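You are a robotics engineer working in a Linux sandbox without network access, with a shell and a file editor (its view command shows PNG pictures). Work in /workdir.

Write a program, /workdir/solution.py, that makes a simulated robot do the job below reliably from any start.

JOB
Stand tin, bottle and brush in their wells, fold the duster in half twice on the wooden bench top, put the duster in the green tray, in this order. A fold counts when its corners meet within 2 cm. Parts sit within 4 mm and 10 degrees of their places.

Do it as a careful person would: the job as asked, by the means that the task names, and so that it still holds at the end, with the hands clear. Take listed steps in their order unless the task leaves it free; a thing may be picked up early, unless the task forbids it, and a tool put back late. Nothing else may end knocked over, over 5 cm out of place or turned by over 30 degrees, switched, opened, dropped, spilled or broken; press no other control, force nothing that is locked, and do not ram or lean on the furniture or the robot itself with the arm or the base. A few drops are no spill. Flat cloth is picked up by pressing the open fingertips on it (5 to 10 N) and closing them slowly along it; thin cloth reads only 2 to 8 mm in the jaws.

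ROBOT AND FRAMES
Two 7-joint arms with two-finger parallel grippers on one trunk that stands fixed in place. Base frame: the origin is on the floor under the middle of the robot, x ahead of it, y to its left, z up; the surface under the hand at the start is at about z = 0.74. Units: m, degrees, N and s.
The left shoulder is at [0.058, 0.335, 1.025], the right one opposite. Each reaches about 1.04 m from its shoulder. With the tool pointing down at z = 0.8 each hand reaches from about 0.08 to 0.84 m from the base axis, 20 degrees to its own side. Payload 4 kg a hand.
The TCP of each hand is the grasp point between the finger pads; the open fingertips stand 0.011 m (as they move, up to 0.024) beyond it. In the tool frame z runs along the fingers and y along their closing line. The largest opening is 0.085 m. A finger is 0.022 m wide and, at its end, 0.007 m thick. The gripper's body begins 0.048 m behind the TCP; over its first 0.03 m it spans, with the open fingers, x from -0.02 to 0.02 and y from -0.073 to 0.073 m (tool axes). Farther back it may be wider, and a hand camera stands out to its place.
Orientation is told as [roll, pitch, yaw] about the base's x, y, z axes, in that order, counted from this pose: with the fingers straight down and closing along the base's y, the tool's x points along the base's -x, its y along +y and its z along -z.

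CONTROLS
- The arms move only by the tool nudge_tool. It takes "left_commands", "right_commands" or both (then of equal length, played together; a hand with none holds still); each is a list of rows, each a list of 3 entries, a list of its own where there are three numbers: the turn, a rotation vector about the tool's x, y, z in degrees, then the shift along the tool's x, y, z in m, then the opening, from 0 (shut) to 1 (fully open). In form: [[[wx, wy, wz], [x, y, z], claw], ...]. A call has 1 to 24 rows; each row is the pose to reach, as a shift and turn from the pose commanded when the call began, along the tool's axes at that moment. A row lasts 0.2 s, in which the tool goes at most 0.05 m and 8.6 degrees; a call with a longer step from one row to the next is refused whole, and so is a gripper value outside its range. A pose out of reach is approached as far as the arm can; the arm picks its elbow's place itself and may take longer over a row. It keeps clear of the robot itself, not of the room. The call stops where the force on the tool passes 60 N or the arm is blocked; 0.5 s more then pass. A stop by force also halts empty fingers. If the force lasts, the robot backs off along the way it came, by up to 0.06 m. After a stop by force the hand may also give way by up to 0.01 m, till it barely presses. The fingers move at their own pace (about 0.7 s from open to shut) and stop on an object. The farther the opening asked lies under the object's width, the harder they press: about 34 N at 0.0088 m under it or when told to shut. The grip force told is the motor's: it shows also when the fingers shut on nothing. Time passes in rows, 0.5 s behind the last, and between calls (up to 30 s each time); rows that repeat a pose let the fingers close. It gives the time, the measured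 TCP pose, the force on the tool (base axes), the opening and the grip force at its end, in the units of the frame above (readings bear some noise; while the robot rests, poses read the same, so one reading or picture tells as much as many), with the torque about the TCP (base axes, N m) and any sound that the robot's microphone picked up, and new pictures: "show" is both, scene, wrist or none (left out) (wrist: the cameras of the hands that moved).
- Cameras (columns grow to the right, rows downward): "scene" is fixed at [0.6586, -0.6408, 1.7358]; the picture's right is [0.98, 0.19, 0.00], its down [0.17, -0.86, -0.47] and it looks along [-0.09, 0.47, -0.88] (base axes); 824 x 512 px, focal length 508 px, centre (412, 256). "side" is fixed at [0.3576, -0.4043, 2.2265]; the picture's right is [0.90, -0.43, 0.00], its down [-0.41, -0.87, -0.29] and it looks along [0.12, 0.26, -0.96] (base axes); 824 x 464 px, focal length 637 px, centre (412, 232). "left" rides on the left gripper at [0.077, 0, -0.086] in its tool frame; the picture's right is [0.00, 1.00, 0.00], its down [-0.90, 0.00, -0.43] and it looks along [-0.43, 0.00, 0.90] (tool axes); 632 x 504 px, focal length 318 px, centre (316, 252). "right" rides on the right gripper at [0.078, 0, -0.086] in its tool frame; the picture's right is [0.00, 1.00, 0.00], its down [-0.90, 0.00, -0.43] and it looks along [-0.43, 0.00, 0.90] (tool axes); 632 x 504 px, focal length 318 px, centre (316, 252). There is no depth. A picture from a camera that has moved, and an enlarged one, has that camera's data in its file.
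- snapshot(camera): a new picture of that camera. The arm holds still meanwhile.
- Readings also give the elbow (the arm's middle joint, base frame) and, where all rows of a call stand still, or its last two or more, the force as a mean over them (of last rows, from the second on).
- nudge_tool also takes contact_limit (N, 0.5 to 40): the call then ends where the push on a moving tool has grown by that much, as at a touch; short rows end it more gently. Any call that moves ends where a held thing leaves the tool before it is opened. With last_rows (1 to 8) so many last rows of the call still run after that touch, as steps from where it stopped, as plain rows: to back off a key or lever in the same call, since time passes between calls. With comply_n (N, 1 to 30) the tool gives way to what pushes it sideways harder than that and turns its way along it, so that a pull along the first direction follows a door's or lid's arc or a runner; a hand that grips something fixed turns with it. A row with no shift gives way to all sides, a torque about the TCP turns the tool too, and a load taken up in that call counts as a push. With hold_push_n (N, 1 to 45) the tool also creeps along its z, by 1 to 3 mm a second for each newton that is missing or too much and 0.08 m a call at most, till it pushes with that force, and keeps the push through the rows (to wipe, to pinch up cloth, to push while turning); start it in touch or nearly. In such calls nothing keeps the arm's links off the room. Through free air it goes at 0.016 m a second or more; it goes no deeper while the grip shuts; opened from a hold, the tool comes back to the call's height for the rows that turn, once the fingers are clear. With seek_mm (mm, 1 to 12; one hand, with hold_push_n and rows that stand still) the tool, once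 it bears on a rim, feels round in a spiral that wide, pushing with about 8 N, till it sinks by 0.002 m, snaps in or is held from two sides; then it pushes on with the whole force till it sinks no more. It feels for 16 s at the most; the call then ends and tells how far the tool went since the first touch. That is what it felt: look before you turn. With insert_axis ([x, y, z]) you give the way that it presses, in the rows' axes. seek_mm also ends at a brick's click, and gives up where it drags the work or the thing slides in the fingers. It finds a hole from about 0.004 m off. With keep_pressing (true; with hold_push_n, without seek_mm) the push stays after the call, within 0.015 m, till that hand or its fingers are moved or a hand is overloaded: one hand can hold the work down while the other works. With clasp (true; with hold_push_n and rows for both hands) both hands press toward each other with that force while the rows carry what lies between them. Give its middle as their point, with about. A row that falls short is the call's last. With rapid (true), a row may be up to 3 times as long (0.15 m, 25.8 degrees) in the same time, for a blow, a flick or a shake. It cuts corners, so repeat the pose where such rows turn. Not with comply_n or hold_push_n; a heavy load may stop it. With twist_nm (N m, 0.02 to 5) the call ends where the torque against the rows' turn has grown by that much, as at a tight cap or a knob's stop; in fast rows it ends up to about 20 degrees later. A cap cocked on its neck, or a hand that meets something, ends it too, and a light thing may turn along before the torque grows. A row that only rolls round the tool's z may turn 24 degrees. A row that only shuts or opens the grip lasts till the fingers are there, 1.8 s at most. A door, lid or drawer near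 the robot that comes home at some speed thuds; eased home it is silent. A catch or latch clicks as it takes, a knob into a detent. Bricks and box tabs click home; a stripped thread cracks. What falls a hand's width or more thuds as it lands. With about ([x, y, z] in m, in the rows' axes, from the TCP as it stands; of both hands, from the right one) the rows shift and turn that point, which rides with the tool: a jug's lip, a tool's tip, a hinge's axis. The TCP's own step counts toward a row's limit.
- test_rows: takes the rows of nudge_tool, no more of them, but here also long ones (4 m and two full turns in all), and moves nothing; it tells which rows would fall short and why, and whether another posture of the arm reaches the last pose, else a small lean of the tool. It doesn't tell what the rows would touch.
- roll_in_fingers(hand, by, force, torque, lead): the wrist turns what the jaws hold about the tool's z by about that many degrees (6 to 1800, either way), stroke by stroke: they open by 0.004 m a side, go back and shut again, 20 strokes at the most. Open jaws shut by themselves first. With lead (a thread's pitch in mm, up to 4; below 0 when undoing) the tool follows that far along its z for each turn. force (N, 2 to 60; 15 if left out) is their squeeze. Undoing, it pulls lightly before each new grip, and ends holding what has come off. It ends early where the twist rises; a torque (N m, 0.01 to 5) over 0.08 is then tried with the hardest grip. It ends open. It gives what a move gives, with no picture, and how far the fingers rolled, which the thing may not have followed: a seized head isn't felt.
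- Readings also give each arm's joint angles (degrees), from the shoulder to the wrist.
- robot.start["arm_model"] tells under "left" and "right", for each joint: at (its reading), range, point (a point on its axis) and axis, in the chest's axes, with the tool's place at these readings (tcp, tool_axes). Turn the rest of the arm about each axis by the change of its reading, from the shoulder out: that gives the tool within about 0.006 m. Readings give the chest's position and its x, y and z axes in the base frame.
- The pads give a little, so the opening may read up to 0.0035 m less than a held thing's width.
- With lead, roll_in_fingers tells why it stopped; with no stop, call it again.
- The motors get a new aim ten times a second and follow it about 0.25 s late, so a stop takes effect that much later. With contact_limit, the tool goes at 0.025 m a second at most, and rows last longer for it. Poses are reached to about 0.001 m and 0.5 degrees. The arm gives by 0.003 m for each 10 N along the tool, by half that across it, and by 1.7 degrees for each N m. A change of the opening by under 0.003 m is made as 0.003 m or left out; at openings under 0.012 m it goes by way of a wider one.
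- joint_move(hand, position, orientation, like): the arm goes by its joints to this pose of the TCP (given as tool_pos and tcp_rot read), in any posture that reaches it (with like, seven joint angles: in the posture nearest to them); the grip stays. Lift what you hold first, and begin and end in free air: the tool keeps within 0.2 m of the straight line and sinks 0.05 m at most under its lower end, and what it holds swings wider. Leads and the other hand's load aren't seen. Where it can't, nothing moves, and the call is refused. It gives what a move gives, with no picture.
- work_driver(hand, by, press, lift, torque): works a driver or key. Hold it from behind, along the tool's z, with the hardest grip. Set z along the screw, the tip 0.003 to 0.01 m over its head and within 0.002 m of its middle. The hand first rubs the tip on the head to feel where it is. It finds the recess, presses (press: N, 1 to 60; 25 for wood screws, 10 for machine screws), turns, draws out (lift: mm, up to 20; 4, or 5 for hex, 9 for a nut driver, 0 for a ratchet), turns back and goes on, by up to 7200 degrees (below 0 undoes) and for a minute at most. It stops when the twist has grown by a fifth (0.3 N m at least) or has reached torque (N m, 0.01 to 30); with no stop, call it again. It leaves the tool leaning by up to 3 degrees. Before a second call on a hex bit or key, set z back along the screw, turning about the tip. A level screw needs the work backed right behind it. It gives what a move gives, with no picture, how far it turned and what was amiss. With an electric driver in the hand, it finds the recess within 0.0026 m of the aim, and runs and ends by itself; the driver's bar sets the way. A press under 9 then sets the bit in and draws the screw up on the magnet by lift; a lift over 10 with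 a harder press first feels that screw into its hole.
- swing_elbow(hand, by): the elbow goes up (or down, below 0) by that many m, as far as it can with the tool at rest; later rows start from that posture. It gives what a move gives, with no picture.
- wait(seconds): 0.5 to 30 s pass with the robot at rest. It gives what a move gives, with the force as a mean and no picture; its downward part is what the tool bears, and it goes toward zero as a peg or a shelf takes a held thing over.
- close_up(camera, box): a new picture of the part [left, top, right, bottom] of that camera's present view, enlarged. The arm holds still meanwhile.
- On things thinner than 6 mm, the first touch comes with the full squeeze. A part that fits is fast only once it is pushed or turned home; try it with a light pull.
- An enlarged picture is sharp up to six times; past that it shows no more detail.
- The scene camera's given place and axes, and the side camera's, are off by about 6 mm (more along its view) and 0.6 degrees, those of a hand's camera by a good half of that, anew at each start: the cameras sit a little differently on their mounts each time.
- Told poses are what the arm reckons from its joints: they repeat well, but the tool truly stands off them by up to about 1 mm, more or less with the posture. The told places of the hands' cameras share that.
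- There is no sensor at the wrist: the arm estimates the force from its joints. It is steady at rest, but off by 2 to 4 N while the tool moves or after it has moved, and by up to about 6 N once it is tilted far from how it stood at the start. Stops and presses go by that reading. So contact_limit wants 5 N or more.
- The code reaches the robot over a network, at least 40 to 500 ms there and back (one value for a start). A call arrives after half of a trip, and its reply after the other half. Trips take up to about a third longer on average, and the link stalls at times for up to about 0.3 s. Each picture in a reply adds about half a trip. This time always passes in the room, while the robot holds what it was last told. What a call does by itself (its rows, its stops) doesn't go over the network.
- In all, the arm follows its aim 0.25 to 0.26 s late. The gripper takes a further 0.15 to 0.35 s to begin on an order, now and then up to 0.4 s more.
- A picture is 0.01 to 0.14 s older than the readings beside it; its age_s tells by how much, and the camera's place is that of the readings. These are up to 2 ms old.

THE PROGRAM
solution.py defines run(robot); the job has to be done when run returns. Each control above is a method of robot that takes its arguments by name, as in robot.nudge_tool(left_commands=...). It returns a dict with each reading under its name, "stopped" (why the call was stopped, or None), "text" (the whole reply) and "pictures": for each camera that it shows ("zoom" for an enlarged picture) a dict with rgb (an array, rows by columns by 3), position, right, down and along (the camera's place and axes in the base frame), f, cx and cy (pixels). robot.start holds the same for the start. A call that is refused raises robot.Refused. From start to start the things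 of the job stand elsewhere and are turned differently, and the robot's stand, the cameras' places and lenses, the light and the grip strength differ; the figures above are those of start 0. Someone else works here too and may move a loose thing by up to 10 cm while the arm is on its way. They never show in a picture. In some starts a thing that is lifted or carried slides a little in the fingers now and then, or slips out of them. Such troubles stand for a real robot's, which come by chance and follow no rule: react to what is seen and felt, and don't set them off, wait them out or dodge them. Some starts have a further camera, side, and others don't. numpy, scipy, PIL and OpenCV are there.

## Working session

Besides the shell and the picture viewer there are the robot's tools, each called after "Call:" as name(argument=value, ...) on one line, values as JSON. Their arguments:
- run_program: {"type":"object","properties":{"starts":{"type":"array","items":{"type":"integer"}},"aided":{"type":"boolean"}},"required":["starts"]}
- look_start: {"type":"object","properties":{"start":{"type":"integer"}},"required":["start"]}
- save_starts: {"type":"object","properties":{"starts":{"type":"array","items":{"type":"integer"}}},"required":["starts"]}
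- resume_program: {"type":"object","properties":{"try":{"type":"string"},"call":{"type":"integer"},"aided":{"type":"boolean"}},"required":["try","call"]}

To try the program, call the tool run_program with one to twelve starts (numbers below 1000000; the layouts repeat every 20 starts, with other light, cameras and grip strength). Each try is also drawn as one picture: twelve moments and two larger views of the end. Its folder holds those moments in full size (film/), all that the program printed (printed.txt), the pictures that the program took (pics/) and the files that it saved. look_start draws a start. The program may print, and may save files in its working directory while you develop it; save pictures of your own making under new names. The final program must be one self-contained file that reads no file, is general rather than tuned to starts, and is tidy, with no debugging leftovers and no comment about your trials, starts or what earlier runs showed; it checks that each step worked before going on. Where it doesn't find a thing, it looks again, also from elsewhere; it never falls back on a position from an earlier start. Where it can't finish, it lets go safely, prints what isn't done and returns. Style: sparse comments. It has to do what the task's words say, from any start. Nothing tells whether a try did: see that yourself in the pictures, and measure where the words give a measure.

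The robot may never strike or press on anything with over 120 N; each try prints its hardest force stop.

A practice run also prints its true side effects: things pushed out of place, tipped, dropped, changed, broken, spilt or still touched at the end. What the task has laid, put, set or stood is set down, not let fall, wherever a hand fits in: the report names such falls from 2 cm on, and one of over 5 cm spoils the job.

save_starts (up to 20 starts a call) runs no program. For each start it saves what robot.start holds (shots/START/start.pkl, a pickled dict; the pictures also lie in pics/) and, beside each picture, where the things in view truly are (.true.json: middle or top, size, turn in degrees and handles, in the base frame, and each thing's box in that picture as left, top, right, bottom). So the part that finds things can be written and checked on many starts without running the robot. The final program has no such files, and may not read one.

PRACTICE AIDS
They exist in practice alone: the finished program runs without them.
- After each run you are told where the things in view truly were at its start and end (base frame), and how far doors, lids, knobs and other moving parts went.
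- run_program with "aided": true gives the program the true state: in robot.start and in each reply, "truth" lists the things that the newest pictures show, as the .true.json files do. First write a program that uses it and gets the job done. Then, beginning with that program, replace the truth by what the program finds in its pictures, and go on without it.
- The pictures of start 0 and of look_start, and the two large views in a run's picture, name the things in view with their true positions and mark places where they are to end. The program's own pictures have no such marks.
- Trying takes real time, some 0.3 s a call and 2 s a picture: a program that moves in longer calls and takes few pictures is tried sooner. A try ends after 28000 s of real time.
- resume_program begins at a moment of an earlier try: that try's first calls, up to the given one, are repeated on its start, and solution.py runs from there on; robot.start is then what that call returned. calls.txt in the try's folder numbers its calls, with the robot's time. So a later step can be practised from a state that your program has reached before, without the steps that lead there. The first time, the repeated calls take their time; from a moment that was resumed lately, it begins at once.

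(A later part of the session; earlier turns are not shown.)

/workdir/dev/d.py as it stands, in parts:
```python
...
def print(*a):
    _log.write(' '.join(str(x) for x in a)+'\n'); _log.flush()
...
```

View /workdir/runs/065_start545/film.png

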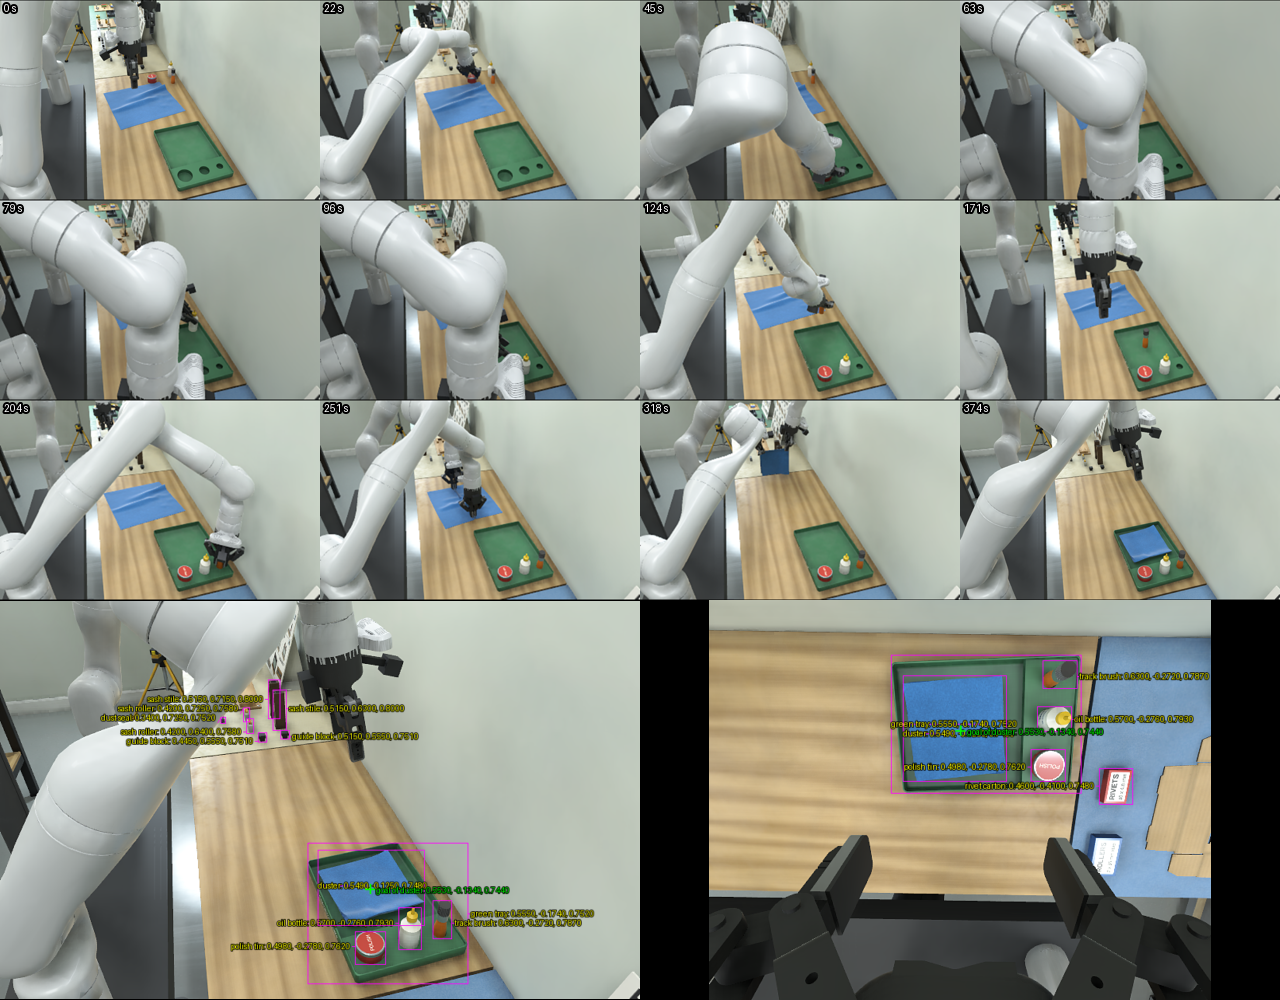

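View /workdir/runs/065_start548/film.png

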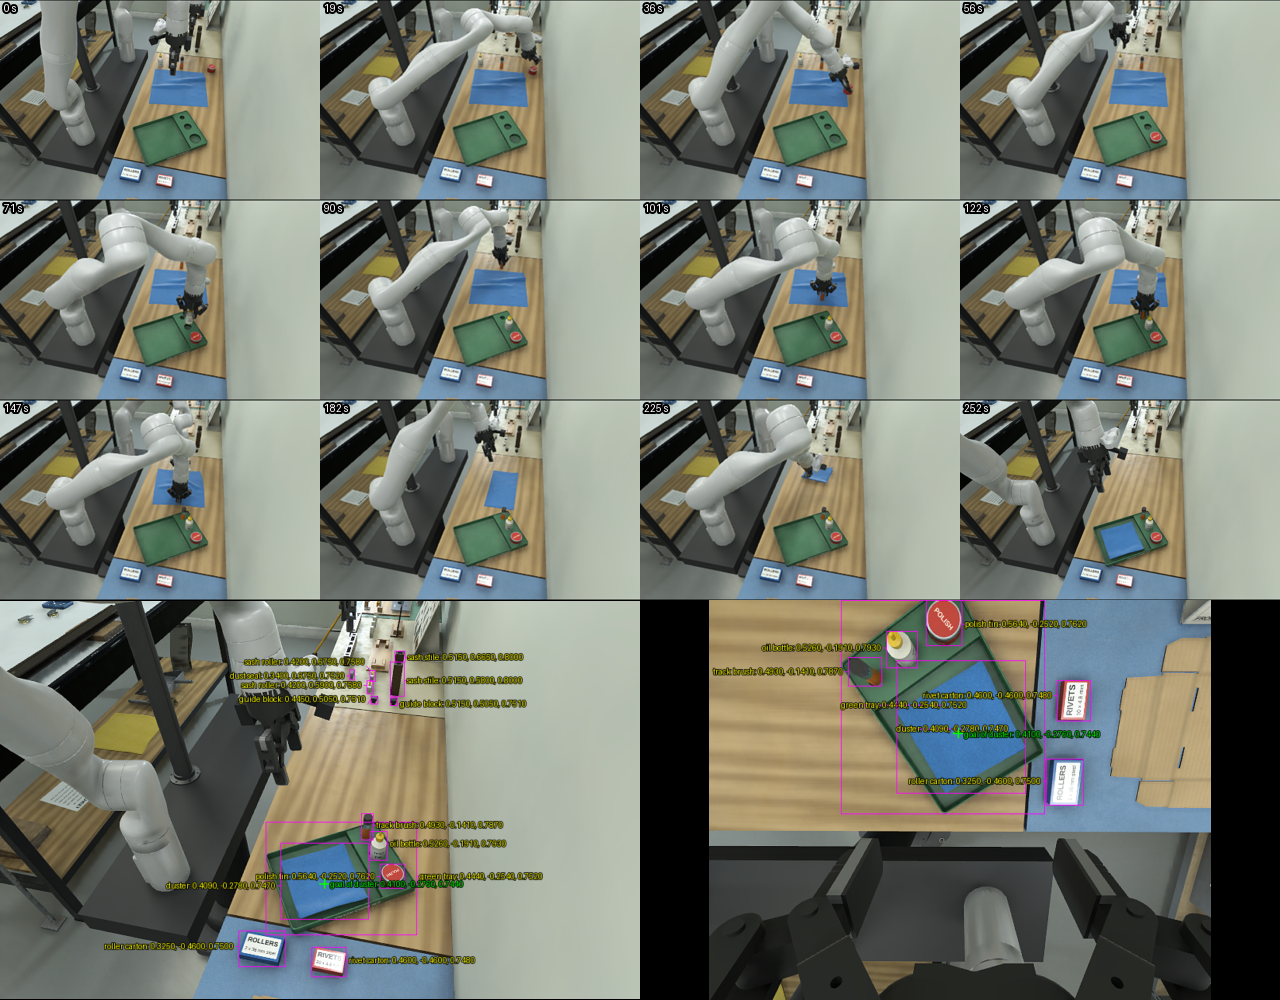

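Call:
run_program(starts=[560,561,562,564,567,569,570,571,586,598,611,617])

```text
start 560: the program ran to its end; ended at 251 s after 143 calls; force stops 0; side effects: none; picture: runs/066_start560/film.png
truly, at the start (base frame, m): green tray middle [0.648, -0.282, 0.752], turned 2.0 degrees; polish tin middle [0.59, 0.267, 0.758], turned 67.0 degrees; oil bottle middle [0.762, 0.12, 0.789], turned -82.0 degrees; track brush middle [0.734, 0.186, 0.783], turned 8.0 degrees; duster middle [0.59, 0.01, 0.742], its own corners [[0.415, 0.149, 0.741], [0.448, -0.161, 0.741], [0.765, -0.126, 0.742], [0.73, 0.169, 0.741]], 98% lying open; wooden bench top top [0.611, -0.075, 0.74], turned 90.0 degrees; green tray top [0.608, -0.284, 0.744], turned 2.0 degrees; guide block middle [0.595, 0.405, 0.751], turned -90.0 degrees; guide block middle [0.665, 0.405, 0.751], turned -90.0 degrees; sash stile middle [0.665, 0.48, 0.8], turned -180.0 degrees; sash roller middle [0.57, 0.49, 0.758], turned -90.0 degrees; dust seal middle [0.49, 0.575, 0.752], turned -90.0 degrees; sash stile middle [0.665, 0.565, 0.8], turned -180.0 degrees; sash roller middle [0.57, 0.575, 0.758], turned -90.0 degrees
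truly, at the end (base frame, m): green tray middle [0.649, -0.282, 0.752], turned 2.0 degrees; polish tin middle [0.753, -0.34, 0.762], turned 71.0 degrees; oil bottle middle [0.751, -0.268, 0.793], turned -80.0 degrees; track brush middle [0.749, -0.208, 0.787], turned -79.0 degrees; duster middle [0.604, -0.276, 0.747], its own corners [[0.526, -0.202, 0.75], [0.528, -0.205, 0.745], [0.528, -0.2, 0.747], [0.531, -0.201, 0.749]], 26% lying open; wooden bench top top [0.611, -0.075, 0.74], turned 90.0 degrees; green tray top [0.609, -0.283, 0.744], turned 2.0 degrees; dust seal middle [0.49, 0.575, 0.752], turned -90.0 degrees; sash roller middle [0.57, 0.575, 0.758], turned -90.0 degrees; sash roller middle [0.57, 0.49, 0.758], turned -90.0 degrees; roller rail middle [0.455, 0.775, 0.762], turned -90.0 degrees; guide block middle [0.595, 0.405, 0.751], turned -90.0 degrees; sash stile middle [0.665, 0.565, 0.8], turned -180.0 degrees; sash stile middle [0.665, 0.48, 0.8], turned -180.0 degrees; guide block middle [0.665, 0.405, 0.751], turned -90.0 degrees; rivet carton middle [0.61, -0.56, 0.748], turned 0.0 degrees
truly, parts that move: brown card box inner wall turns from 90 (shut) to 0 (open) degrees: -0 at the start, -0 to -0 on the way, -0 at the end; brown card box left front ear turns from 90 (shut) to 0 (open) degrees: -0 at the start, -0 to -0 on the way, -0 at the end; brown card box wall top turns from 90 (shut) to 0 (open) degrees: -0 at the start, -0 to -0 on the way, -0 at the end; brown card box right front ear turns from 90 (shut) to 0 (open) degrees: -0 at the start, -0 to -0 on the way, -0 at the end; brown card box front wall turns from 90 (shut) to 0 (open) degrees: -0 at the start, -0 to -0 on the way, -0 at the end; brown card box right side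 turns from 90 (shut) to 0 (open) degrees: 0 at the start, 0 to 0 on the way, 0 at the end

start 561: the program ran to its end; ended at 308 s after 171 calls; force stops 0; side effects: none; picture: runs/066_start561/film.png
truly, at the start (base frame, m): green tray middle [0.468, -0.291, 0.752], turned -12.0 degrees; polish tin middle [0.59, 0.321, 0.758], turned 74.0 degrees; oil bottle middle [0.46, 0.262, 0.789], turned 43.0 degrees; track brush middle [0.657, 0.092, 0.783], turned 143.0 degrees; duster middle [0.44, 0.06, 0.742], its own corners [[0.265, 0.199, 0.741], [0.298, -0.111, 0.741], [0.615, -0.076, 0.742], [0.579, 0.22, 0.741]], 98% lying open; wooden bench top top [0.462, -0.025, 0.74], turned 90.0 degrees; green tray top [0.429, -0.283, 0.744], turned -12.0 degrees; guide block middle [0.515, 0.455, 0.751], turned -90.0 degrees; guide block middle [0.445, 0.455, 0.751], turned -90.0 degrees; rivet carton middle [0.46, -0.51, 0.748], turned 0.0 degrees; sash stile middle [0.515, 0.53, 0.8], turned -180.0 degrees; roller carton middle [0.325, -0.51, 0.75], turned 0.0 degrees; sash roller middle [0.42, 0.54, 0.758], turned -90.0 degrees
truly, at the end (base frame, m): green tray middle [0.468, -0.286, 0.752], turned -11.0 degrees; polish tin middle [0.556, -0.367, 0.762], turned 69.0 degrees; oil bottle middle [0.569, -0.296, 0.793], turned 45.0 degrees; track brush middle [0.581, -0.237, 0.787], turned 72.0 degrees; duster middle [0.429, -0.273, 0.748], its own corners [[0.368, -0.184, 0.75], [0.37, -0.185, 0.745], [0.373, -0.182, 0.746], [0.376, -0.182, 0.749]], 26% lying open; wooden bench top top [0.462, -0.025, 0.74], turned 90.0 degrees; green tray top [0.429, -0.278, 0.744], turned -11.0 degrees; dust seal middle [0.34, 0.625, 0.752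], turned -90.0 degrees; sash roller middle [0.42, 0.54, 0.758], turned -90.0 degrees; sash roller middle [0.42, 0.625, 0.758], turned -90.0 degrees; sash stile middle [0.515, 0.53, 0.8], turned -180.0 degrees; sash stile middle [0.515, 0.615, 0.8], turned -180.0 degrees; guide block middle [0.445, 0.455, 0.751], turned -90.0 degrees; guide block middle [0.515, 0.455, 0.751], turned -90.0 degrees; roller carton middle [0.325, -0.51, 0.75], turned 0.0 degrees; rivet carton middle [0.46, -0.51, 0.748], turned 0.0 degrees
truly, parts that move: brown card box inner wall turns from 90 (shut) to 0 (open) degrees: -0 at the start, -0 to -0 on the way, -0 at the end; brown card box wall top turns from 90 (shut) to 0 (open) degrees: -0 at the start, -0 to -0 on the way, -0 at the end; brown card box right front ear turns from 90 (shut) to 0 (open) degrees: -0 at the start, -0 to -0 on the way, -0 at the end; brown card box front wall turns from 90 (shut) to 0 (open) degrees: -0 at the start, -0 to -0 on the way, -0 at the end; brown card box left front ear turns from 90 (shut) to 0 (open) degrees: -0 at the start, -0 to -0 on the way, -0 at the end; brown card box right side turns from 90 (shut) to 0 (open) degrees: 0 at the start, 0 to 0 on the way, 0 at the end

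start 562: the program ran to its end; ended at 237 s after 135 calls; force stops 0; side effects: none; picture: runs/066_start562/film.png
truly, at the start (base frame, m): green tray middle [0.455, -0.293, 0.752], turned 175.0 degrees; polish tin middle [0.625, 0.127, 0.758], turned 172.0 degrees; oil bottle middle [0.592, 0.285, 0.789], turned 160.0 degrees; track brush middle [0.447, 0.225, 0.783], turned -116.0 degrees; duster middle [0.44, 0.01, 0.742], its own corners [[0.265, 0.149, 0.741], [0.298, -0.161, 0.741], [0.615, -0.126, 0.742], [0.579, 0.17, 0.741]], 98% lying open; wooden bench top top [0.462, -0.075, 0.74], turned 90.0 degrees; green tray top [0.495, -0.296, 0.744], turned 175.0 degrees; guide block middle [0.515, 0.405, 0.751], turned -90.0 degrees; guide block middle [0.445, 0.405, 0.751], turned -90.0 degrees; sash stile middle [0.515, 0.48, 0.8], turned -180.0 degrees; sash roller middle [0.42, 0.49, 0.758], turned -90.0 degrees; sash stile middle [0.515, 0.565, 0.8], turned -180.0 degrees; rivet carton middle [0.46, -0.56, 0.748], turned 0.0 degrees; sash roller middle [0.42, 0.575, 0.758], turned -90.0 degrees
truly, at the end (base frame, m): green tray middle [0.456, -0.293, 0.752], turned 175.0 degrees; polish tin middle [0.361, -0.222, 0.762], turned -137.0 degrees; oil bottle middle [0.354, -0.293, 0.793], turned -172.0 degrees; track brush middle [0.348, -0.352, 0.787], turned -115.0 degrees; duster middle [0.49, -0.291, 0.747], its own corners [[0.42, -0.209, 0.75], [0.423, -0.211, 0.745], [0.425, -0.207, 0.746], [0.425, -0.207, 0.75]], 27% lying open; wooden bench top top [0.462, -0.075, 0.74], turned 90.0 degrees; green tray top [0.496, -0.296, 0.744], turned 175.0 degrees; dust seal middle [0.34, 0.575, 0.752], turned -90.0 degrees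; sash roller middle [0.42, 0.575, 0.758], turned -90.0 degrees; sash roller middle [0.42, 0.49, 0.758], turned -90.0 degrees; sash stile middle [0.515, 0.565, 0.8], turned -180.0 degrees; sash stile middle [0.515, 0.48, 0.8], turned -180.0 degrees; guide block middle [0.445, 0.405, 0.751], turned -90.0 degrees; roller rail middle [0.305, 0.775, 0.762], turned -90.0 degrees; guide block middle [0.515, 0.405, 0.751], turned -90.0 degrees; rivet carton middle [0.46, -0.56, 0.748], turned 0.0 degrees
truly, parts that move: brown card box inner wall turns from 90 (shut) to 0 (open) degrees: -0 at the start, -0 to -0 on the way, -0 at the end; brown card box wall top turns from 90 (shut) to 0 (open) degrees: -0 at the start, -0 to -0 on the way, -0 at the end; brown card box right front ear turns from 90 (shut) to 0 (open) degrees: -0 at the start, -0 to -0 on the way, -0 at the end; brown card box front wall turns from 90 (shut) to 0 (open) degrees: -0 at the start, -0 to -0 on the way, -0 at the end; brown card box left front ear turns from 90 (shut) to 0 (open) degrees: -0 at the start, -0 to -0 on the way, -0 at the end; brown card box right side turns from 90 (shut) to 0 (open) degrees: 0 at the start, 0 to 0 on the way, 0 at the end

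start 564: the program ran to its end; ended at 299 s after 131 calls; force stops 0; side effects: none; picture: runs/066_start564/film.png
truly, at the start (base frame, m): green tray middle [0.568, -0.292, 0.752], turned -13.0 degrees; polish tin middle [0.636, 0.297, 0.758], turned 44.0 degrees; oil bottle middle [0.748, 0.117, 0.789], turned 124.0 degrees; track brush middle [0.395, 0.236, 0.783], turned -50.0 degrees; duster middle [0.54, 0.06, 0.742], its own corners [[0.365, 0.199, 0.741], [0.398, -0.111, 0.741], [0.715, -0.076, 0.742], [0.68, 0.219, 0.741]], 98% lying open; wooden bench top top [0.561, -0.025, 0.74], turned 90.0 degrees; green tray top [0.529, -0.283, 0.744], turned -13.0 degrees; guide block middle [0.545, 0.455, 0.751], turned -90.0 degrees; guide block middle [0.615, 0.455, 0.751], turned -90.0 degrees; sash stile middle [0.615, 0.53, 0.8], turned -180.0 degrees; sash roller middle [0.52, 0.54, 0.758], turned -90.0 degrees
truly, at the end (base frame, m): green tray middle [0.567, -0.292, 0.752], turned -13.0 degrees; polish tin middle [0.653, -0.375, 0.762], turned 42.0 degrees; oil bottle middle [0.669, -0.305, 0.793], turned 124.0 degrees; track brush middle [0.682, -0.247, 0.787], turned -52.0 degrees; duster middle [0.525, -0.277, 0.747], its own corners [[0.466, -0.187, 0.75], [0.471, -0.192, 0.745], [0.474, -0.182, 0.747], [0.478, -0.183, 0.749]], 27% lying open; wooden bench top top [0.561, -0.025, 0.74], turned 90.0 degrees; green tray top [0.528, -0.283, 0.744], turned -13.0 degrees; dust seal middle [0.44, 0.625, 0.752], turned -90.0 degrees; sash roller middle [0.52, 0.54, 0.758], turned -90.0 degrees; sash roller middle [0.52, 0.625, 0.758], turned -90.0 degrees; guide block middle [0.545, 0.455, 0.751], turned -90.0 degrees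; sash stile middle [0.615, 0.53, 0.8], turned -180.0 degrees; sash stile middle [0.615, 0.615, 0.8], turned -180.0 degrees; roller rail middle [0.405, 0.825, 0.762], turned -90.0 degrees; guide block middle [0.615, 0.455, 0.751], turned -90.0 degrees; roller carton middle [0.425, -0.51, 0.75], turned 0.0 degrees
truly, parts that move: brown card box inner wall turns from 90 (shut) to 0 (open) degrees: -0 at the start, -0 to -0 on the way, -0 at the end; brown card box wall top turns from 90 (shut) to 0 (open) degrees: -0 at the start, -0 to -0 on the way, -0 at the end; brown card box left front ear turns from 90 (shut) to 0 (open) degrees: -0 at the start, -0 to -0 on the way, -0 at the end; brown card box front wall turns from 90 (shut) to 0 (open) degrees: -0 at the start, -0 to -0 on the way, -0 at the end

start 567: the program ran to its end; ended at 271 s after 140 calls; force stops 0; side effects: none; picture: runs/066_start567/film.png
truly, at the start (base frame, m): green tray middle [0.504, -0.207, 0.752], turned 28.0 degrees; polish tin middle [0.669, 0.391, 0.758], turned -16.0 degrees; oil bottle middle [0.511, 0.344, 0.789], turned 26.0 degrees; track brush middle [0.587, 0.393, 0.783], turned -108.0 degrees; duster middle [0.49, 0.16, 0.742], its own corners [[0.315, 0.299, 0.741], [0.348, -0.011, 0.741], [0.665, 0.024, 0.742], [0.63, 0.319, 0.741]], 98% lying open; wooden bench top top [0.511, 0.075, 0.74], turned 90.0 degrees; green tray top [0.469, -0.226, 0.744], turned 28.0 degrees; guide block middle [0.495, 0.555, 0.751], turned -90.0 degrees; guide block middle [0.565, 0.555, 0.751], turned -90.0 degrees; sash stile middle [0.565, 0.63, 0.8], turned -180.0 degrees
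truly, at the end (base frame, m): green tray middle [0.506, -0.208, 0.752], turned 28.0 degrees; polish tin middle [0.625, -0.215, 0.762], turned -20.0 degrees; oil bottle middle [0.592, -0.151, 0.793], turned 29.0 degrees; track brush middle [0.563, -0.099, 0.787], turned -146.0 degrees; duster middle [0.469, -0.223, 0.747], its own corners [[0.365, -0.189, 0.75], [0.369, -0.192, 0.745], [0.369, -0.185, 0.746], [0.371, -0.183, 0.749]], 27% lying open; wooden bench top top [0.511, 0.075, 0.74], turned 90.0 degrees; green tray top [0.47, -0.227, 0.744], turned 28.0 degrees; sash roller middle [0.47, 0.64, 0.758], turned -90.0 degrees; guide block middle [0.495, 0.555, 0.751], turned -90.0 degrees; dust seal middle [0.39, 0.725, 0.752], turned -90.0 degrees; sash stile middle [0.565, 0.63, 0.8], turned -180.0 degrees; sash roller middle [0.47, 0.725, 0.758], turned -90.0 degrees; guide block middle [0.565, 0.555, 0.751], turned -90.0 degrees; sash stile middle [0.565, 0.715, 0.8], turned -180.0 degrees; roller carton middle [0.375, -0.41, 0.75], turned 0.0 degrees; rivet carton middle [0.51, -0.41, 0.748], turned 0.0 degrees
truly, parts that move: brown card box right front ear turns from 90 (shut) to 0 (open) degrees: -0 at the start, -0 to -0 on the way, -0 at the end; brown card box wall top turns from 90 (shut) to 0 (open) degrees: -0 at the start, -0 to -0 on the way, -0 at the end; brown card box inner wall turns from 90 (shut) to 0 (open) degrees: -0 at the start, -0 to -0 on the way, -0 at the end; brown card box front wall turns from 90 (shut) to 0 (open) degrees: -0 at the start, -0 to -0 on the way, -0 at the end; brown card box right side turns from 90 (shut) to 0 (open) degrees: 0 at the start, 0 to 0 on the way, 0 at the end; brown card box left front ear turns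 from 90 (shut) to 0 (open) degrees: -0 at the start, -0 to -0 on the way, -0 at the end

start 569: the program ran to its end; ended at 237 s after 154 calls; force stops 0; side effects: none; picture: runs/066_start569/film.png
truly, at the start (base frame, m): green tray middle [0.503, -0.374, 0.752], turned 17.0 degrees; polish tin middle [0.578, 0.279, 0.758], turned -29.0 degrees; oil bottle middle [0.584, 0.155, 0.789], turned -88.0 degrees; track brush middle [0.673, 0.169, 0.783], turned -168.0 degrees; duster middle [0.49, -0.04, 0.742], its own corners [[0.315, 0.099, 0.741], [0.348, -0.211, 0.741], [0.665, -0.176, 0.742], [0.629, 0.12, 0.741]], 98% lying open; wooden bench top top [0.512, -0.125, 0.74], turned 90.0 degrees; green tray top [0.465, -0.386, 0.744], turned 17.0 degrees; guide block middle [0.495, 0.355, 0.751], turned -90.0 degrees; guide block middle [0.565, 0.355, 0.751], turned -90.0 degrees; sash stile middle [0.565, 0.43, 0.8], turned -180.0 degrees
truly, at the end (base frame, m): green tray middle [0.503, -0.373, 0.752], turned 17.0 degrees; polish tin middle [0.619, -0.401, 0.762], turned -20.0 degrees; oil bottle middle [0.597, -0.332, 0.793], turned -82.0 degrees; track brush middle [0.581, -0.275, 0.787], turned 81.0 degrees; duster middle [0.468, -0.383, 0.747], its own corners [[0.371, -0.332, 0.75], [0.375, -0.335, 0.745], [0.376, -0.328, 0.746], [0.379, -0.327, 0.749]], 27% lying open; wooden bench top top [0.512, -0.125, 0.74], turned 90.0 degrees; green tray top [0.465, -0.384, 0.744], turned 17.0 degrees; dust seal middle [0.39, 0.525, 0.752], turned -90.0 degrees; sash roller middle [0.47, 0.525, 0.758], turned -90.0 degrees; roller rail middle [0.355, 0.725, 0.762], turned -90.0 degrees; sash roller middle [0.47, 0.44,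 0.758], turned -90.0 degrees; sash stile middle [0.565, 0.515, 0.8], turned -180.0 degrees; sash stile middle [0.565, 0.43, 0.8], turned -180.0 degrees; guide block middle [0.495, 0.355, 0.751], turned -90.0 degrees; guide block middle [0.565, 0.355, 0.751], turned -90.0 degrees; roller carton middle [0.375, -0.61, 0.75], turned 0.0 degrees

start 570: the program ran to its end; ended at 287 s after 173 calls; force stops 0; side effects: none; picture: runs/066_start570/film.png
truly, at the start (base frame, m): green tray middle [0.505, -0.244, 0.752], turned -115.0 degrees; polish tin middle [0.597, 0.314, 0.758], turned -12.0 degrees; oil bottle middle [0.414, 0.282, 0.789], turned 178.0 degrees; track brush middle [0.536, 0.379, 0.783], turned -32.0 degrees; duster middle [0.49, 0.11, 0.742], its own corners [[0.315, 0.249, 0.741], [0.348, -0.061, 0.741], [0.665, -0.026, 0.742], [0.63, 0.269, 0.741]], 98% lying open; wooden bench top top [0.511, 0.025, 0.74], turned 90.0 degrees; green tray top [0.522, -0.208, 0.744], turned -115.0 degrees; guide block middle [0.495, 0.505, 0.751], turned -90.0 degrees; guide block middle [0.565, 0.505, 0.751], turned -90.0 degrees; sash stile middle [0.565, 0.58, 0.8], turned -180.0 degrees
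truly, at the end (base frame, m): green tray middle [0.505, -0.244, 0.752], turned -115.0 degrees; polish tin middle [0.405, -0.309, 0.762], turned 2.0 degrees; oil bottle middle [0.471, -0.339, 0.793], turned 146.0 degrees; track brush middle [0.525, -0.366, 0.787], turned -43.0 degrees; duster middle [0.522, -0.209, 0.747], its own corners [[0.419, -0.242, 0.75], [0.424, -0.245, 0.745], [0.419, -0.24, 0.746], [0.421, -0.235, 0.749]], 26% lying open; wooden bench top top [0.511, 0.025, 0.74], turned 90.0 degrees; green tray top [0.522, -0.207, 0.744], turned -115.0 degrees; sash roller middle [0.47, 0.59, 0.758], turned -90.0 degrees; guide block middle [0.495, 0.505, 0.751], turned -90.0 degrees; sash roller middle [0.47, 0.675, 0.758], turned -90.0 degrees; sash stile middle [0.565, 0.58, 0.8], turned -180.0 degrees; sash stile middle [0.565, 0.665, 0.8], turned -180.0 degrees; guide block middle [0.565, 0.505, 0.751], turned -90.0 degrees; roller rail middle [0.355, 0.875, 0.762], turned -90.0 degrees; rivet carton middle [0.51, -0.46, 0.748], turned 0.0 degrees; roller carton middle [0.375, -0.46, 0.75], turned 0.0 degrees
truly, parts that move: brown card box inner wall turns from 90 (shut) to 0 (open) degrees: -0 at the start, -0 to -0 on the way, -0 at the end; brown card box wall top turns from 90 (shut) to 0 (open) degrees: -0 at the start, -0 to -0 on the way, -0 at the end; brown card box right front ear turns from 90 (shut) to 0 (open) degrees: -0 at the start, -0 to -0 on the way, -0 at the end; brown card box front wall turns from 90 (shut) to 0 (open) degrees: -0 at the start, -0 to -0 on the way, -0 at the end; brown card box left front ear turns from 90 (shut) to 0 (open) degrees: -0 at the start, -0 to -0 on the way, -0 at the end; brown card box right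 side turns from 90 (shut) to 0 (open) degrees: 0 at the start, 0 to 0 on the way, 0 at the end

start 571: the program ran to its end; ended at 265 s after 149 calls; force stops 0; side effects: none; picture: runs/066_start571/film.png
truly, at the start (base frame, m): green tray middle [0.592, -0.261, 0.752], turned -25.0 degrees; polish tin middle [0.736, 0.301, 0.758], turned -75.0 degrees; oil bottle middle [0.498, 0.342, 0.789], turned 33.0 degrees; track brush middle [0.659, 0.369, 0.783], turned -75.0 degrees; duster middle [0.54, 0.11, 0.742], its own corners [[0.365, 0.249, 0.741], [0.398, -0.061, 0.741], [0.715, -0.026, 0.742], [0.68, 0.269, 0.741]], 98% lying open; wooden bench top top [0.561, 0.025, 0.74], turned 90.0 degrees; green tray top [0.556, -0.244, 0.744], turned -25.0 degrees; guide block middle [0.545, 0.505, 0.751], turned -90.0 degrees; guide block middle [0.615, 0.505, 0.751], turned -90.0 degrees; sash stile middle [0.615, 0.58, 0.8], turned -180.0 degrees; sash roller middle [0.52, 0.59, 0.758], turned -90.0 degrees; rivet carton middle [0.56, -0.46, 0.748], turned 0.0 degrees; roller carton middle [0.425, -0.46, 0.75], turned 0.0 degrees; sash stile middle [0.615, 0.665, 0.8], turned -180.0 degrees; sash roller middle [0.52, 0.675, 0.758], turned -90.0 degrees; dust seal middle [0.44, 0.675, 0.752], turned -90.0 degrees
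truly, at the end (base frame, m): green tray middle [0.592, -0.261, 0.752], turned -25.0 degrees; polish tin middle [0.659, -0.36, 0.762], turned -90.0 degrees; oil bottle middle [0.689, -0.294, 0.793], turned 30.0 degrees; track brush middle [0.714, -0.241, 0.787], turned 164.0 degrees; duster middle [0.554, -0.24, 0.747], its own corners [[0.516, -0.139, 0.75], [0.515, -0.143, 0.745], [0.517, -0.139, 0.746], [0.522, -0.14, 0.749]], 26% lying open; wooden bench top top [0.561, 0.025, 0.74], turned 90.0 degrees; green tray top [0.556, -0.244, 0.744], turned -25.0 degrees; dust seal middle [0.44, 0.675, 0.752], turned -90.0 degrees; sash roller middle [0.52, 0.59, 0.758], turned -90.0 degrees; guide block middle [0.545, 0.505, 0.751], turned -90.0 degrees; sash roller middle [0.52, 0.675, 0.758], turned -90.0 degrees; sash stile middle [0.615, 0.58, 0.8], turned -180.0 degrees; sash stile middle [0.615, 0.665, 0.8], turned -180.0 degrees; guide block middle [0.615, 0.505, 0.751], turned -90.0 degrees; rivet carton middle [0.56, -0.46, 0.748], turned 0.0 degrees; roller carton middle [0.425, -0.46, 0.75], turned 0.0 degrees
truly, parts that move: brown card box inner wall turns from 90 (shut) to 0 (open) degrees: -0 at the start, -0 to -0 on the way, -0 at the end; brown card box wall top turns from 90 (shut) to 0 (open) degrees: -0 at the start, -0 to -0 on the way, -0 at the end; brown card box left front ear turns from 90 (shut) to 0 (open) degrees: -0 at the start, -0 to -0 on the way, -0 at the end; brown card box front wall turns from 90 (shut) to 0 (open) degrees: -0 at the start, -0 to -0 on the way, -0 at the end; brown card box right front ear turns from 90 (shut) to 0 (open) degrees: -0 at the start, -0 to -0 on the way, -0 at the end; brown card box right side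 turns from 90 (shut) to 0 (open) degrees: 0 at the start, 0 to 0 on the way, 0 at the end

start 586: the program ran to its end; ended at 256 s after 134 calls; force stops 0; side effects: none; picture: runs/066_start586/film.png
truly, at the start (base frame, m): green tray middle [0.604, -0.267, 0.752], turned 81.0 degrees; polish tin middle [0.722, 0.235, 0.758], turned 105.0 degrees; oil bottle middle [0.44, 0.272, 0.789], turned -83.0 degrees; track brush middle [0.608, 0.289, 0.783], turned 14.0 degrees; duster middle [0.54, 0.06, 0.742], its own corners [[0.365, 0.199, 0.741], [0.398, -0.111, 0.741], [0.715, -0.076, 0.742], [0.68, 0.219, 0.741]], 98% lying open; wooden bench top top [0.561, -0.025, 0.74], turned 90.0 degrees; green tray top [0.598, -0.306, 0.744], turned 81.0 degrees; dust seal middle [0.44, 0.625, 0.752], turned -90.0 degrees; sash roller middle [0.52, 0.54, 0.758], turned -90.0 degrees; sash roller middle [0.52, 0.625, 0.758], turned -90.0 degrees; rivet carton middle [0.56, -0.51, 0.748], turned 0.0 degrees; roller carton middle [0.425, -0.51, 0.75], turned 0.0 degrees; roller rail middle [0.405, 0.825, 0.762], turned -90.0 degrees; sash stile middle [0.615, 0.615, 0.8], turned -180.0 degrees; sash stile middle [0.615, 0.53, 0.8], turned -180.0 degrees; guide block middle [0.545, 0.455, 0.751], turned -90.0 degrees
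truly, at the end (base frame, m): green tray middle [0.604, -0.266, 0.752], turned 81.0 degrees; polish tin middle [0.682, -0.175, 0.762], turned 108.0 degrees; oil bottle middle [0.61, -0.163, 0.793], turned -104.0 degrees; track brush middle [0.55, -0.154, 0.787], turned 13.0 degrees; duster middle [0.596, -0.302, 0.747], its own corners [[0.503, -0.357, 0.749], [0.512, -0.361, 0.745], [0.504, -0.357, 0.746], [0.504, -0.353, 0.748]], 26% lying open; wooden bench top top [0.561, -0.025, 0.74], turned 90.0 degrees; green tray top [0.597, -0.306, 0.744], turned 81.0 degrees; sash roller middle [0.52, 0.54, 0.758], turned -90.0 degrees; guide block middle [0.545, 0.455, 0.751], turned -90.0 degrees; sash stile middle [0.615, 0.53, 0.8], turned -180.0 degrees; guide block middle [0.615, 0.455, 0.751], turned -90.0 degrees; rivet carton middle [0.56, -0.51, 0.748], turned 0.0 degrees; roller carton middle [0.425, -0.51, 0.75], turned 0.0 degrees
truly, parts that move: brown card box inner wall turns from 90 (shut) to 0 (open) degrees: -0 at the start, -0 to -0 on the way, -0 at the end; brown card box right front ear turns from 90 (shut) to 0 (open) degrees: -0 at the start, -0 to -0 on the way, -0 at the end; brown card box wall top turns from 90 (shut) to 0 (open) degrees: -0 at the start, -0 to -0 on the way, -0 at the end; brown card box front wall turns from 90 (shut) to 0 (open) degrees: -0 at the start, -0 to -0 on the way, -0 at the end; brown card box right side turns from 90 (shut) to 0 (open) degrees: 0 at the start, 0 to 0 on the way, 0 at the end; brown card box left front ear turns from 90 (shut) to 0 (open) degrees: -0 at the start, -0 to -0 on the way, -0 at the end

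start 598: the program ran to its end; ended at 244 s after 137 calls; force stops 0; side effects: none; picture: runs/066_start598/film.png
truly, at the start (base frame, m): green tray middle [0.589, -0.331, 0.752], turned 150.0 degrees; polish tin middle [0.755, 0.189, 0.758], turned -116.0 degrees; oil bottle middle [0.536, 0.246, 0.789], turned -117.0 degrees; track brush middle [0.731, 0.028, 0.783], turned -98.0 degrees; duster middle [0.54, 0.01, 0.742], its own corners [[0.365, 0.149, 0.741], [0.398, -0.161, 0.741], [0.715, -0.126, 0.742], [0.679, 0.17, 0.741]], 98% lying open; wooden bench top top [0.562, -0.075, 0.74], turned 90.0 degrees; green tray top [0.624, -0.351, 0.744], turned 150.0 degrees; guide block middle [0.545, 0.405, 0.751], turned -90.0 degrees; guide block middle [0.615, 0.405, 0.751], turned -90.0 degrees; sash stile middle [0.615, 0.48, 0.8], turned -180.0 degrees
truly, at the end (base frame, m): green tray middle [0.588, -0.33, 0.752], turned 150.0 degrees; polish tin middle [0.531, -0.225, 0.762], turned -83.0 degrees; oil bottle middle [0.494, -0.287, 0.793], turned -125.0 degrees; track brush middle [0.464, -0.339, 0.787], turned -97.0 degrees; duster middle [0.621, -0.343, 0.748], its own corners [[0.589, -0.24, 0.75], [0.588, -0.245, 0.745], [0.589, -0.24, 0.747], [0.595, -0.242, 0.749]], 26% lying open; wooden bench top top [0.562, -0.075, 0.74], turned 90.0 degrees; green tray top [0.623, -0.35, 0.744], turned 150.0 degrees; dust seal middle [0.44, 0.575, 0.752], turned -90.0 degrees; sash roller middle [0.52, 0.575, 0.758], turned -90.0 degrees; sash roller middle [0.52, 0.49, 0.758], turned -90.0 degrees; sash stile middle [0.615, 0.565, 0.8], turned -180.0 degrees; sash stile middle [0.615, 0.48, 0.8], turned -180.0 degrees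; guide block middle [0.545, 0.405, 0.751], turned -90.0 degrees; rivet carton middle [0.56, -0.56, 0.748], turned 0.0 degrees; guide block middle [0.615, 0.405, 0.751], turned -90.0 degrees; roller carton middle [0.425, -0.56, 0.75], turned 0.0 degrees
truly, parts that move: brown card box inner wall turns from 90 (shut) to 0 (open) degrees: -0 at the start, -0 to -0 on the way, -0 at the end; brown card box right front ear turns from 90 (shut) to 0 (open) degrees: -0 at the start, -0 to -0 on the way, -0 at the end; brown card box wall top turns from 90 (shut) to 0 (open) degrees: -0 at the start, -0 to -0 on the way, -0 at the end; brown card box front wall turns from 90 (shut) to 0 (open) degrees: -0 at the start, -0 to -0 on the way, -0 at the end; brown card box right side turns from 90 (shut) to 0 (open) degrees: 0 at the start, 0 to 0 on the way, 0 at the end; brown card box left front ear turns from 90 (shut) to 0 (open) degrees: -0 at the start, -0 to -0 on the way, -0 at the end

start 611: the program ran to its end; ended at 321 s after 151 calls; force stops 0; side effects: none; picture: runs/066_start611/film.png
truly, at the start (base frame, m): green tray middle [0.592, -0.261, 0.752], turned -25.0 degrees; polish tin middle [0.736, 0.301, 0.758], turned -75.0 degrees; oil bottle middle [0.498, 0.342, 0.789], turned 33.0 degrees; track brush middle [0.659, 0.369, 0.783], turned -75.0 degrees; duster middle [0.54, 0.11, 0.742], its own corners [[0.365, 0.249, 0.741], [0.398, -0.061, 0.741], [0.715, -0.026, 0.742], [0.68, 0.269, 0.741]], 98% lying open; wooden bench top top [0.561, 0.025, 0.74], turned 90.0 degrees; green tray top [0.556, -0.244, 0.744], turned -25.0 degrees; rivet carton middle [0.56, -0.46, 0.748], turned 0.0 degrees; roller carton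 middle [0.425, -0.46, 0.75], turned 0.0 degrees; guide block middle [0.545, 0.505, 0.751], turned -90.0 degrees; guide block middle [0.615, 0.505, 0.751], turned -90.0 degrees; sash stile middle [0.615, 0.58, 0.8], turned -180.0 degrees
truly, at the end (base frame, m): green tray middle [0.592, -0.261, 0.752], turned -25.0 degrees; polish tin middle [0.658, -0.36, 0.762], turned -90.0 degrees; oil bottle middle [0.689, -0.295, 0.793], turned 29.0 degrees; track brush middle [0.715, -0.241, 0.787], turned 164.0 degrees; duster middle [0.554, -0.239, 0.748], its own corners [[0.513, -0.139, 0.75], [0.516, -0.141, 0.745], [0.518, -0.138, 0.746], [0.521, -0.14, 0.749]], 27% lying open; wooden bench top top [0.561, 0.025, 0.74], turned 90.0 degrees; green tray top [0.556, -0.244, 0.744], turned -25.0 degrees; dust seal middle [0.44, 0.675, 0.752], turned -90.0 degrees; sash roller middle [0.52, 0.59, 0.758], turned -90.0 degrees; guide block middle [0.545, 0.505, 0.751], turned -90.0 degrees; sash roller middle [0.52, 0.675, 0.758], turned -90.0 degrees; sash stile middle [0.615, 0.58, 0.8], turned -180.0 degrees; sash stile middle [0.615, 0.665, 0.8], turned -180.0 degrees; guide block middle [0.615, 0.505, 0.751], turned -90.0 degrees; rivet carton middle [0.56, -0.46, 0.748], turned 0.0 degrees; roller carton middle [0.425, -0.46, 0.75], turned 0.0 degrees
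truly, parts that move: brown card box inner wall turns from 90 (shut) to 0 (open) degrees: -0 at the start, -0 to -0 on the way, -0 at the end; brown card box left front ear turns from 90 (shut) to 0 (open) degrees: -0 at the start, -0 to -0 on the way, -0 at the end; brown card box wall top turns from 90 (shut) to 0 (open) degrees: -0 at the start, -0 to -0 on the way, -0 at the end; brown card box front wall turns from 90 (shut) to 0 (open) degrees: -0 at the start, -0 to -0 on the way, -0 at the end; brown card box right front ear turns from 90 (shut) to 0 (open) degrees: -0 at the start, -0 to -0 on the way, -0 at the end; brown card box right side turns from 90 (shut) to 0 (open) degrees: 0 at the start, 0 to 0 on the way, 0 at the end

start 617: the program ran to its end; ended at 263 s after 141 calls; force stops 0; side effects: none; picture: runs/066_start617/film.png
truly, at the start (base frame, m): green tray middle [0.533, -0.279, 0.752], turned -21.0 degrees; polish tin middle [0.543, 0.279, 0.758], turned 126.0 degrees; oil bottle middle [0.742, 0.243, 0.789], turned -64.0 degrees; track brush middle [0.638, 0.269, 0.783], turned 138.0 degrees; duster middle [0.54, 0.06, 0.742], its own corners [[0.365, 0.199, 0.741], [0.398, -0.111, 0.741], [0.715, -0.076, 0.742], [0.679, 0.22, 0.741]], 98% lying open; wooden bench top top [0.562, -0.025, 0.74], turned 90.0 degrees; green tray top [0.496, -0.264, 0.744], turned -21.0 degrees; guide block middle [0.545, 0.455, 0.751], turned -90.0 degrees; guide block middle [0.615, 0.455, 0.751], turned -90.0 degrees; sash stile middle [0.615, 0.53, 0.8], turned -180.0 degrees; sash roller middle [0.52, 0.54, 0.758], turned -90.0 degrees
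truly, at the end (base frame, m): green tray middle [0.53, -0.278, 0.752], turned -22.0 degrees; polish tin middle [0.602, -0.374, 0.762], turned 129.0 degrees; oil bottle middle [0.628, -0.307, 0.793], turned -64.0 degrees; track brush middle [0.651, -0.253, 0.787], turned 19.0 degrees; duster middle [0.492, -0.26, 0.747], its own corners [[0.45, -0.16, 0.75], [0.45, -0.165, 0.745], [0.452, -0.16, 0.746], [0.454, -0.162, 0.748]], 27% lying open; wooden bench top top [0.562, -0.025, 0.74], turned 90.0 degrees; green tray top [0.493, -0.263, 0.744], turned -22.0 degrees; dust seal middle [0.44, 0.625, 0.752], turned -90.0 degrees; sash roller middle [0.52, 0.54, 0.758], turned -90.0 degrees; sash roller middle [0.52, 0.625, 0.758], turned -90.0 degrees; guide block middle [0.545, 0.455, 0.751], turned -90.0 degrees; sash stile middle [0.615, 0.53, 0.8], turned -180.0 degrees; sash stile middle [0.615, 0.615, 0.8], turned -180.0 degrees; roller rail middle [0.405, 0.825, 0.762], turned -90.0 degrees; guide block middle [0.615, 0.455, 0.751], turned -90.0 degrees; roller carton middle [0.425, -0.51, 0.75], turned 0.0 degrees
truly, parts that move: brown card box inner wall turns from 90 (shut) to 0 (open) degrees: -0 at the start, -0 to -0 on the way, -0 at the end; brown card box wall top turns from 90 (shut) to 0 (open) degrees: -0 at the start, -0 to -0 on the way, -0 at the end; brown card box left front ear turns from 90 (shut) to 0 (open) degrees: -0 at the start, -0 to -0 on the way, -0 at the end; brown card box front wall turns from 90 (shut) to 0 (open) degrees: -0 at the start, -0 to -0 on the way, -0 at the end; brown card box right front ear turns from 90 (shut) to 0 (open) degrees: -0 at the start, -0 to -0 on the way, -0 at the end; brown card box right side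 turns from 90 (shut) to 0 (open) degrees: 0 at the start, 0 to 0 on the way, 0 at the end
```

```bash
cd /workdir && cat > v/chk066.py <<'E'
import numpy as np, itertools
D={560:((.649,-.282),2,(.753,-.34),(.751,-.268),(.749,-.208),(.604,-.276),[[0.526,-0.202,0.75],[0.528,-0.205,0.745],[0.528,-0.2,0.747],[0.531,-0.201,0.749]]),
561:((.468,-.286),-11,(.556,-.367),(.569,-.296),(.581,-.237),(.429,-.273),[[0.368,-0.184,0.75],[0.37,-0.185,0.745],[0.373,-0.182,0.746],[0.376,-0.182,0.749]]),
562:((.456,-.293),175,(.361,-.222),(.354,-.293),(.348,-.352),(.49,-.291),[[0.42,-0.209,0.75],[0.423,-0.211,0.745],[0.425,-0.207,0.746],[0.425,-0.207,0.75]]),
564:((.567,-.292),-13,(.653,-.375),(.669,-.305),(.682,-.247),(.525,-.277),[[0.466,-0.187,0.75],[0.471,-0.192,0.745],[0.474,-0.182,0.747],[0.478,-0.183,0.749]]),
567:((.506,-.208),28,(.625,-.215),(.592,-.151),(.563,-.099),(.469,-.223),[[0.365,-0.189,0.75],[0.369,-0.192,0.745],[0.369,-0.185,0.746],[0.371,-0.183,0.749]]),
569:((.503,-.373),17,(.619,-.401),(.597,-.332),(.581,-.275),(.468,-.383),[[0.371,-0.332,0.75],[0.375,-0.335,0.745],[0.376,-0.328,0.746],[0.379,-0.327,0.749]]),
570:((.505,-.244),-115,(.405,-.309),(.471,-.339),(.525,-.366),(.522,-.209),[[0.419,-0.242,0.75],[0.424,-0.245,0.745],[0.419,-0.24,0.746],[0.421,-0.235,0.749]]),
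571:((.592,-.261),-25,(.659,-.36),(.689,-.294),(.714,-.241),(.554,-.24),[[0.516,-0.139,0.75],[0.515,-0.143,0.745],[0.517,-0.139,0.746],[0.522,-0.14,0.749]]),
586:((.604,-.266),81,(.682,-.175),(.61,-.163),(.55,-.154),(.596,-.302),[[0.503,-0.357,0.749],[0.512,-0.361,0.745],[0.504,-0.357,0.746],[0.504,-0.353,0.748]]),
598:((.588,-.33),150,(.531,-.225),(.494,-.287),(.464,-.339),(.621,-.343),[[0.589,-0.24,0.75],[0.588,-0.245,0.745],[0.589,-0.24,0.747],[0.595,-0.242,0.749]]),
611:((.592,-.261),-25,(.658,-.36),(.689,-.295),(.715,-.241),(.554,-.239),[[0.513,-0.139,0.75],[0.516,-0.141,0.745],[0.518,-0.138,0.746],[0.521,-0.14,0.749]]),
617:((.53,-.278),-22,(.602,-.374),(.628,-.307),(.651,-.253),(.492,-.26),[[0.45,-0.16,0.75],[0.45,-0.165,0.745],[0.452,-0.16,0.746],[0.454,-0.162,0.748]])}
for s,(c,a,t,b,r,d,k) in D.items():
    a=np.radians(a);R=np.array([[np.cos(a),-np.sin(a)],[np.sin(a),np.cos(a)]])
    e=[1000*np.linalg.norm((np.array(p)-c)@R-[.1019,w]) for p,w in zip((t,b,r),(-.0618,.0102,.0702))]
    k=np.array(k)
    print(s,'wells mm',np.round(e,1),'corner gap',round(1000*max(np.linalg.norm(p-q) for p,q in itertools.combinations(k,2)),1),'duster off',np.round(1000*((np.array(d)-c)@R-[-.04,0])))
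E
python3 v/chk066.py; cat runs/066_start*/printed.txt
```

```text
560 wells mm [0.2 0.6 0.7] corner gap 6.4 duster off [-5.  8.]
561 wells mm [0.9 1.1 0.6] corner gap 8.3 duster off [-1.  5.]
562 wells mm [1.3 1.3 2.1] corner gap 6.7 duster off [ 6. -5.]
564 wells mm [0.6 0.4 0.5] corner gap 12.7 duster off [-4.  5.]
567 wells mm [0.3 0.8 0.8] corner gap 10.0 duster off [0. 4.]
569 wells mm [1.4 1.5 1.5] corner gap 9.8 duster off [4. 1.]
570 wells mm [1.5 1.7 0.6] corner gap 11.2 duster off [1. 1.]
571 wells mm [0.8 0.9 0.6] corner gap 8.6 duster off [-3.  3.]
586 wells mm [1.  0.8 0.7] corner gap 11.7 duster off [3. 2.]
598 wells mm [0.6 1.1 1.1] corner gap 8.6 duster off [ 5. -5.]
611 wells mm [0.2 0.4 1.1] corner gap 8.1 duster off [-4.  4.]
617 wells mm [0.9 0.4 1.9] corner gap 7.1 duster off [-2.  2.]
```

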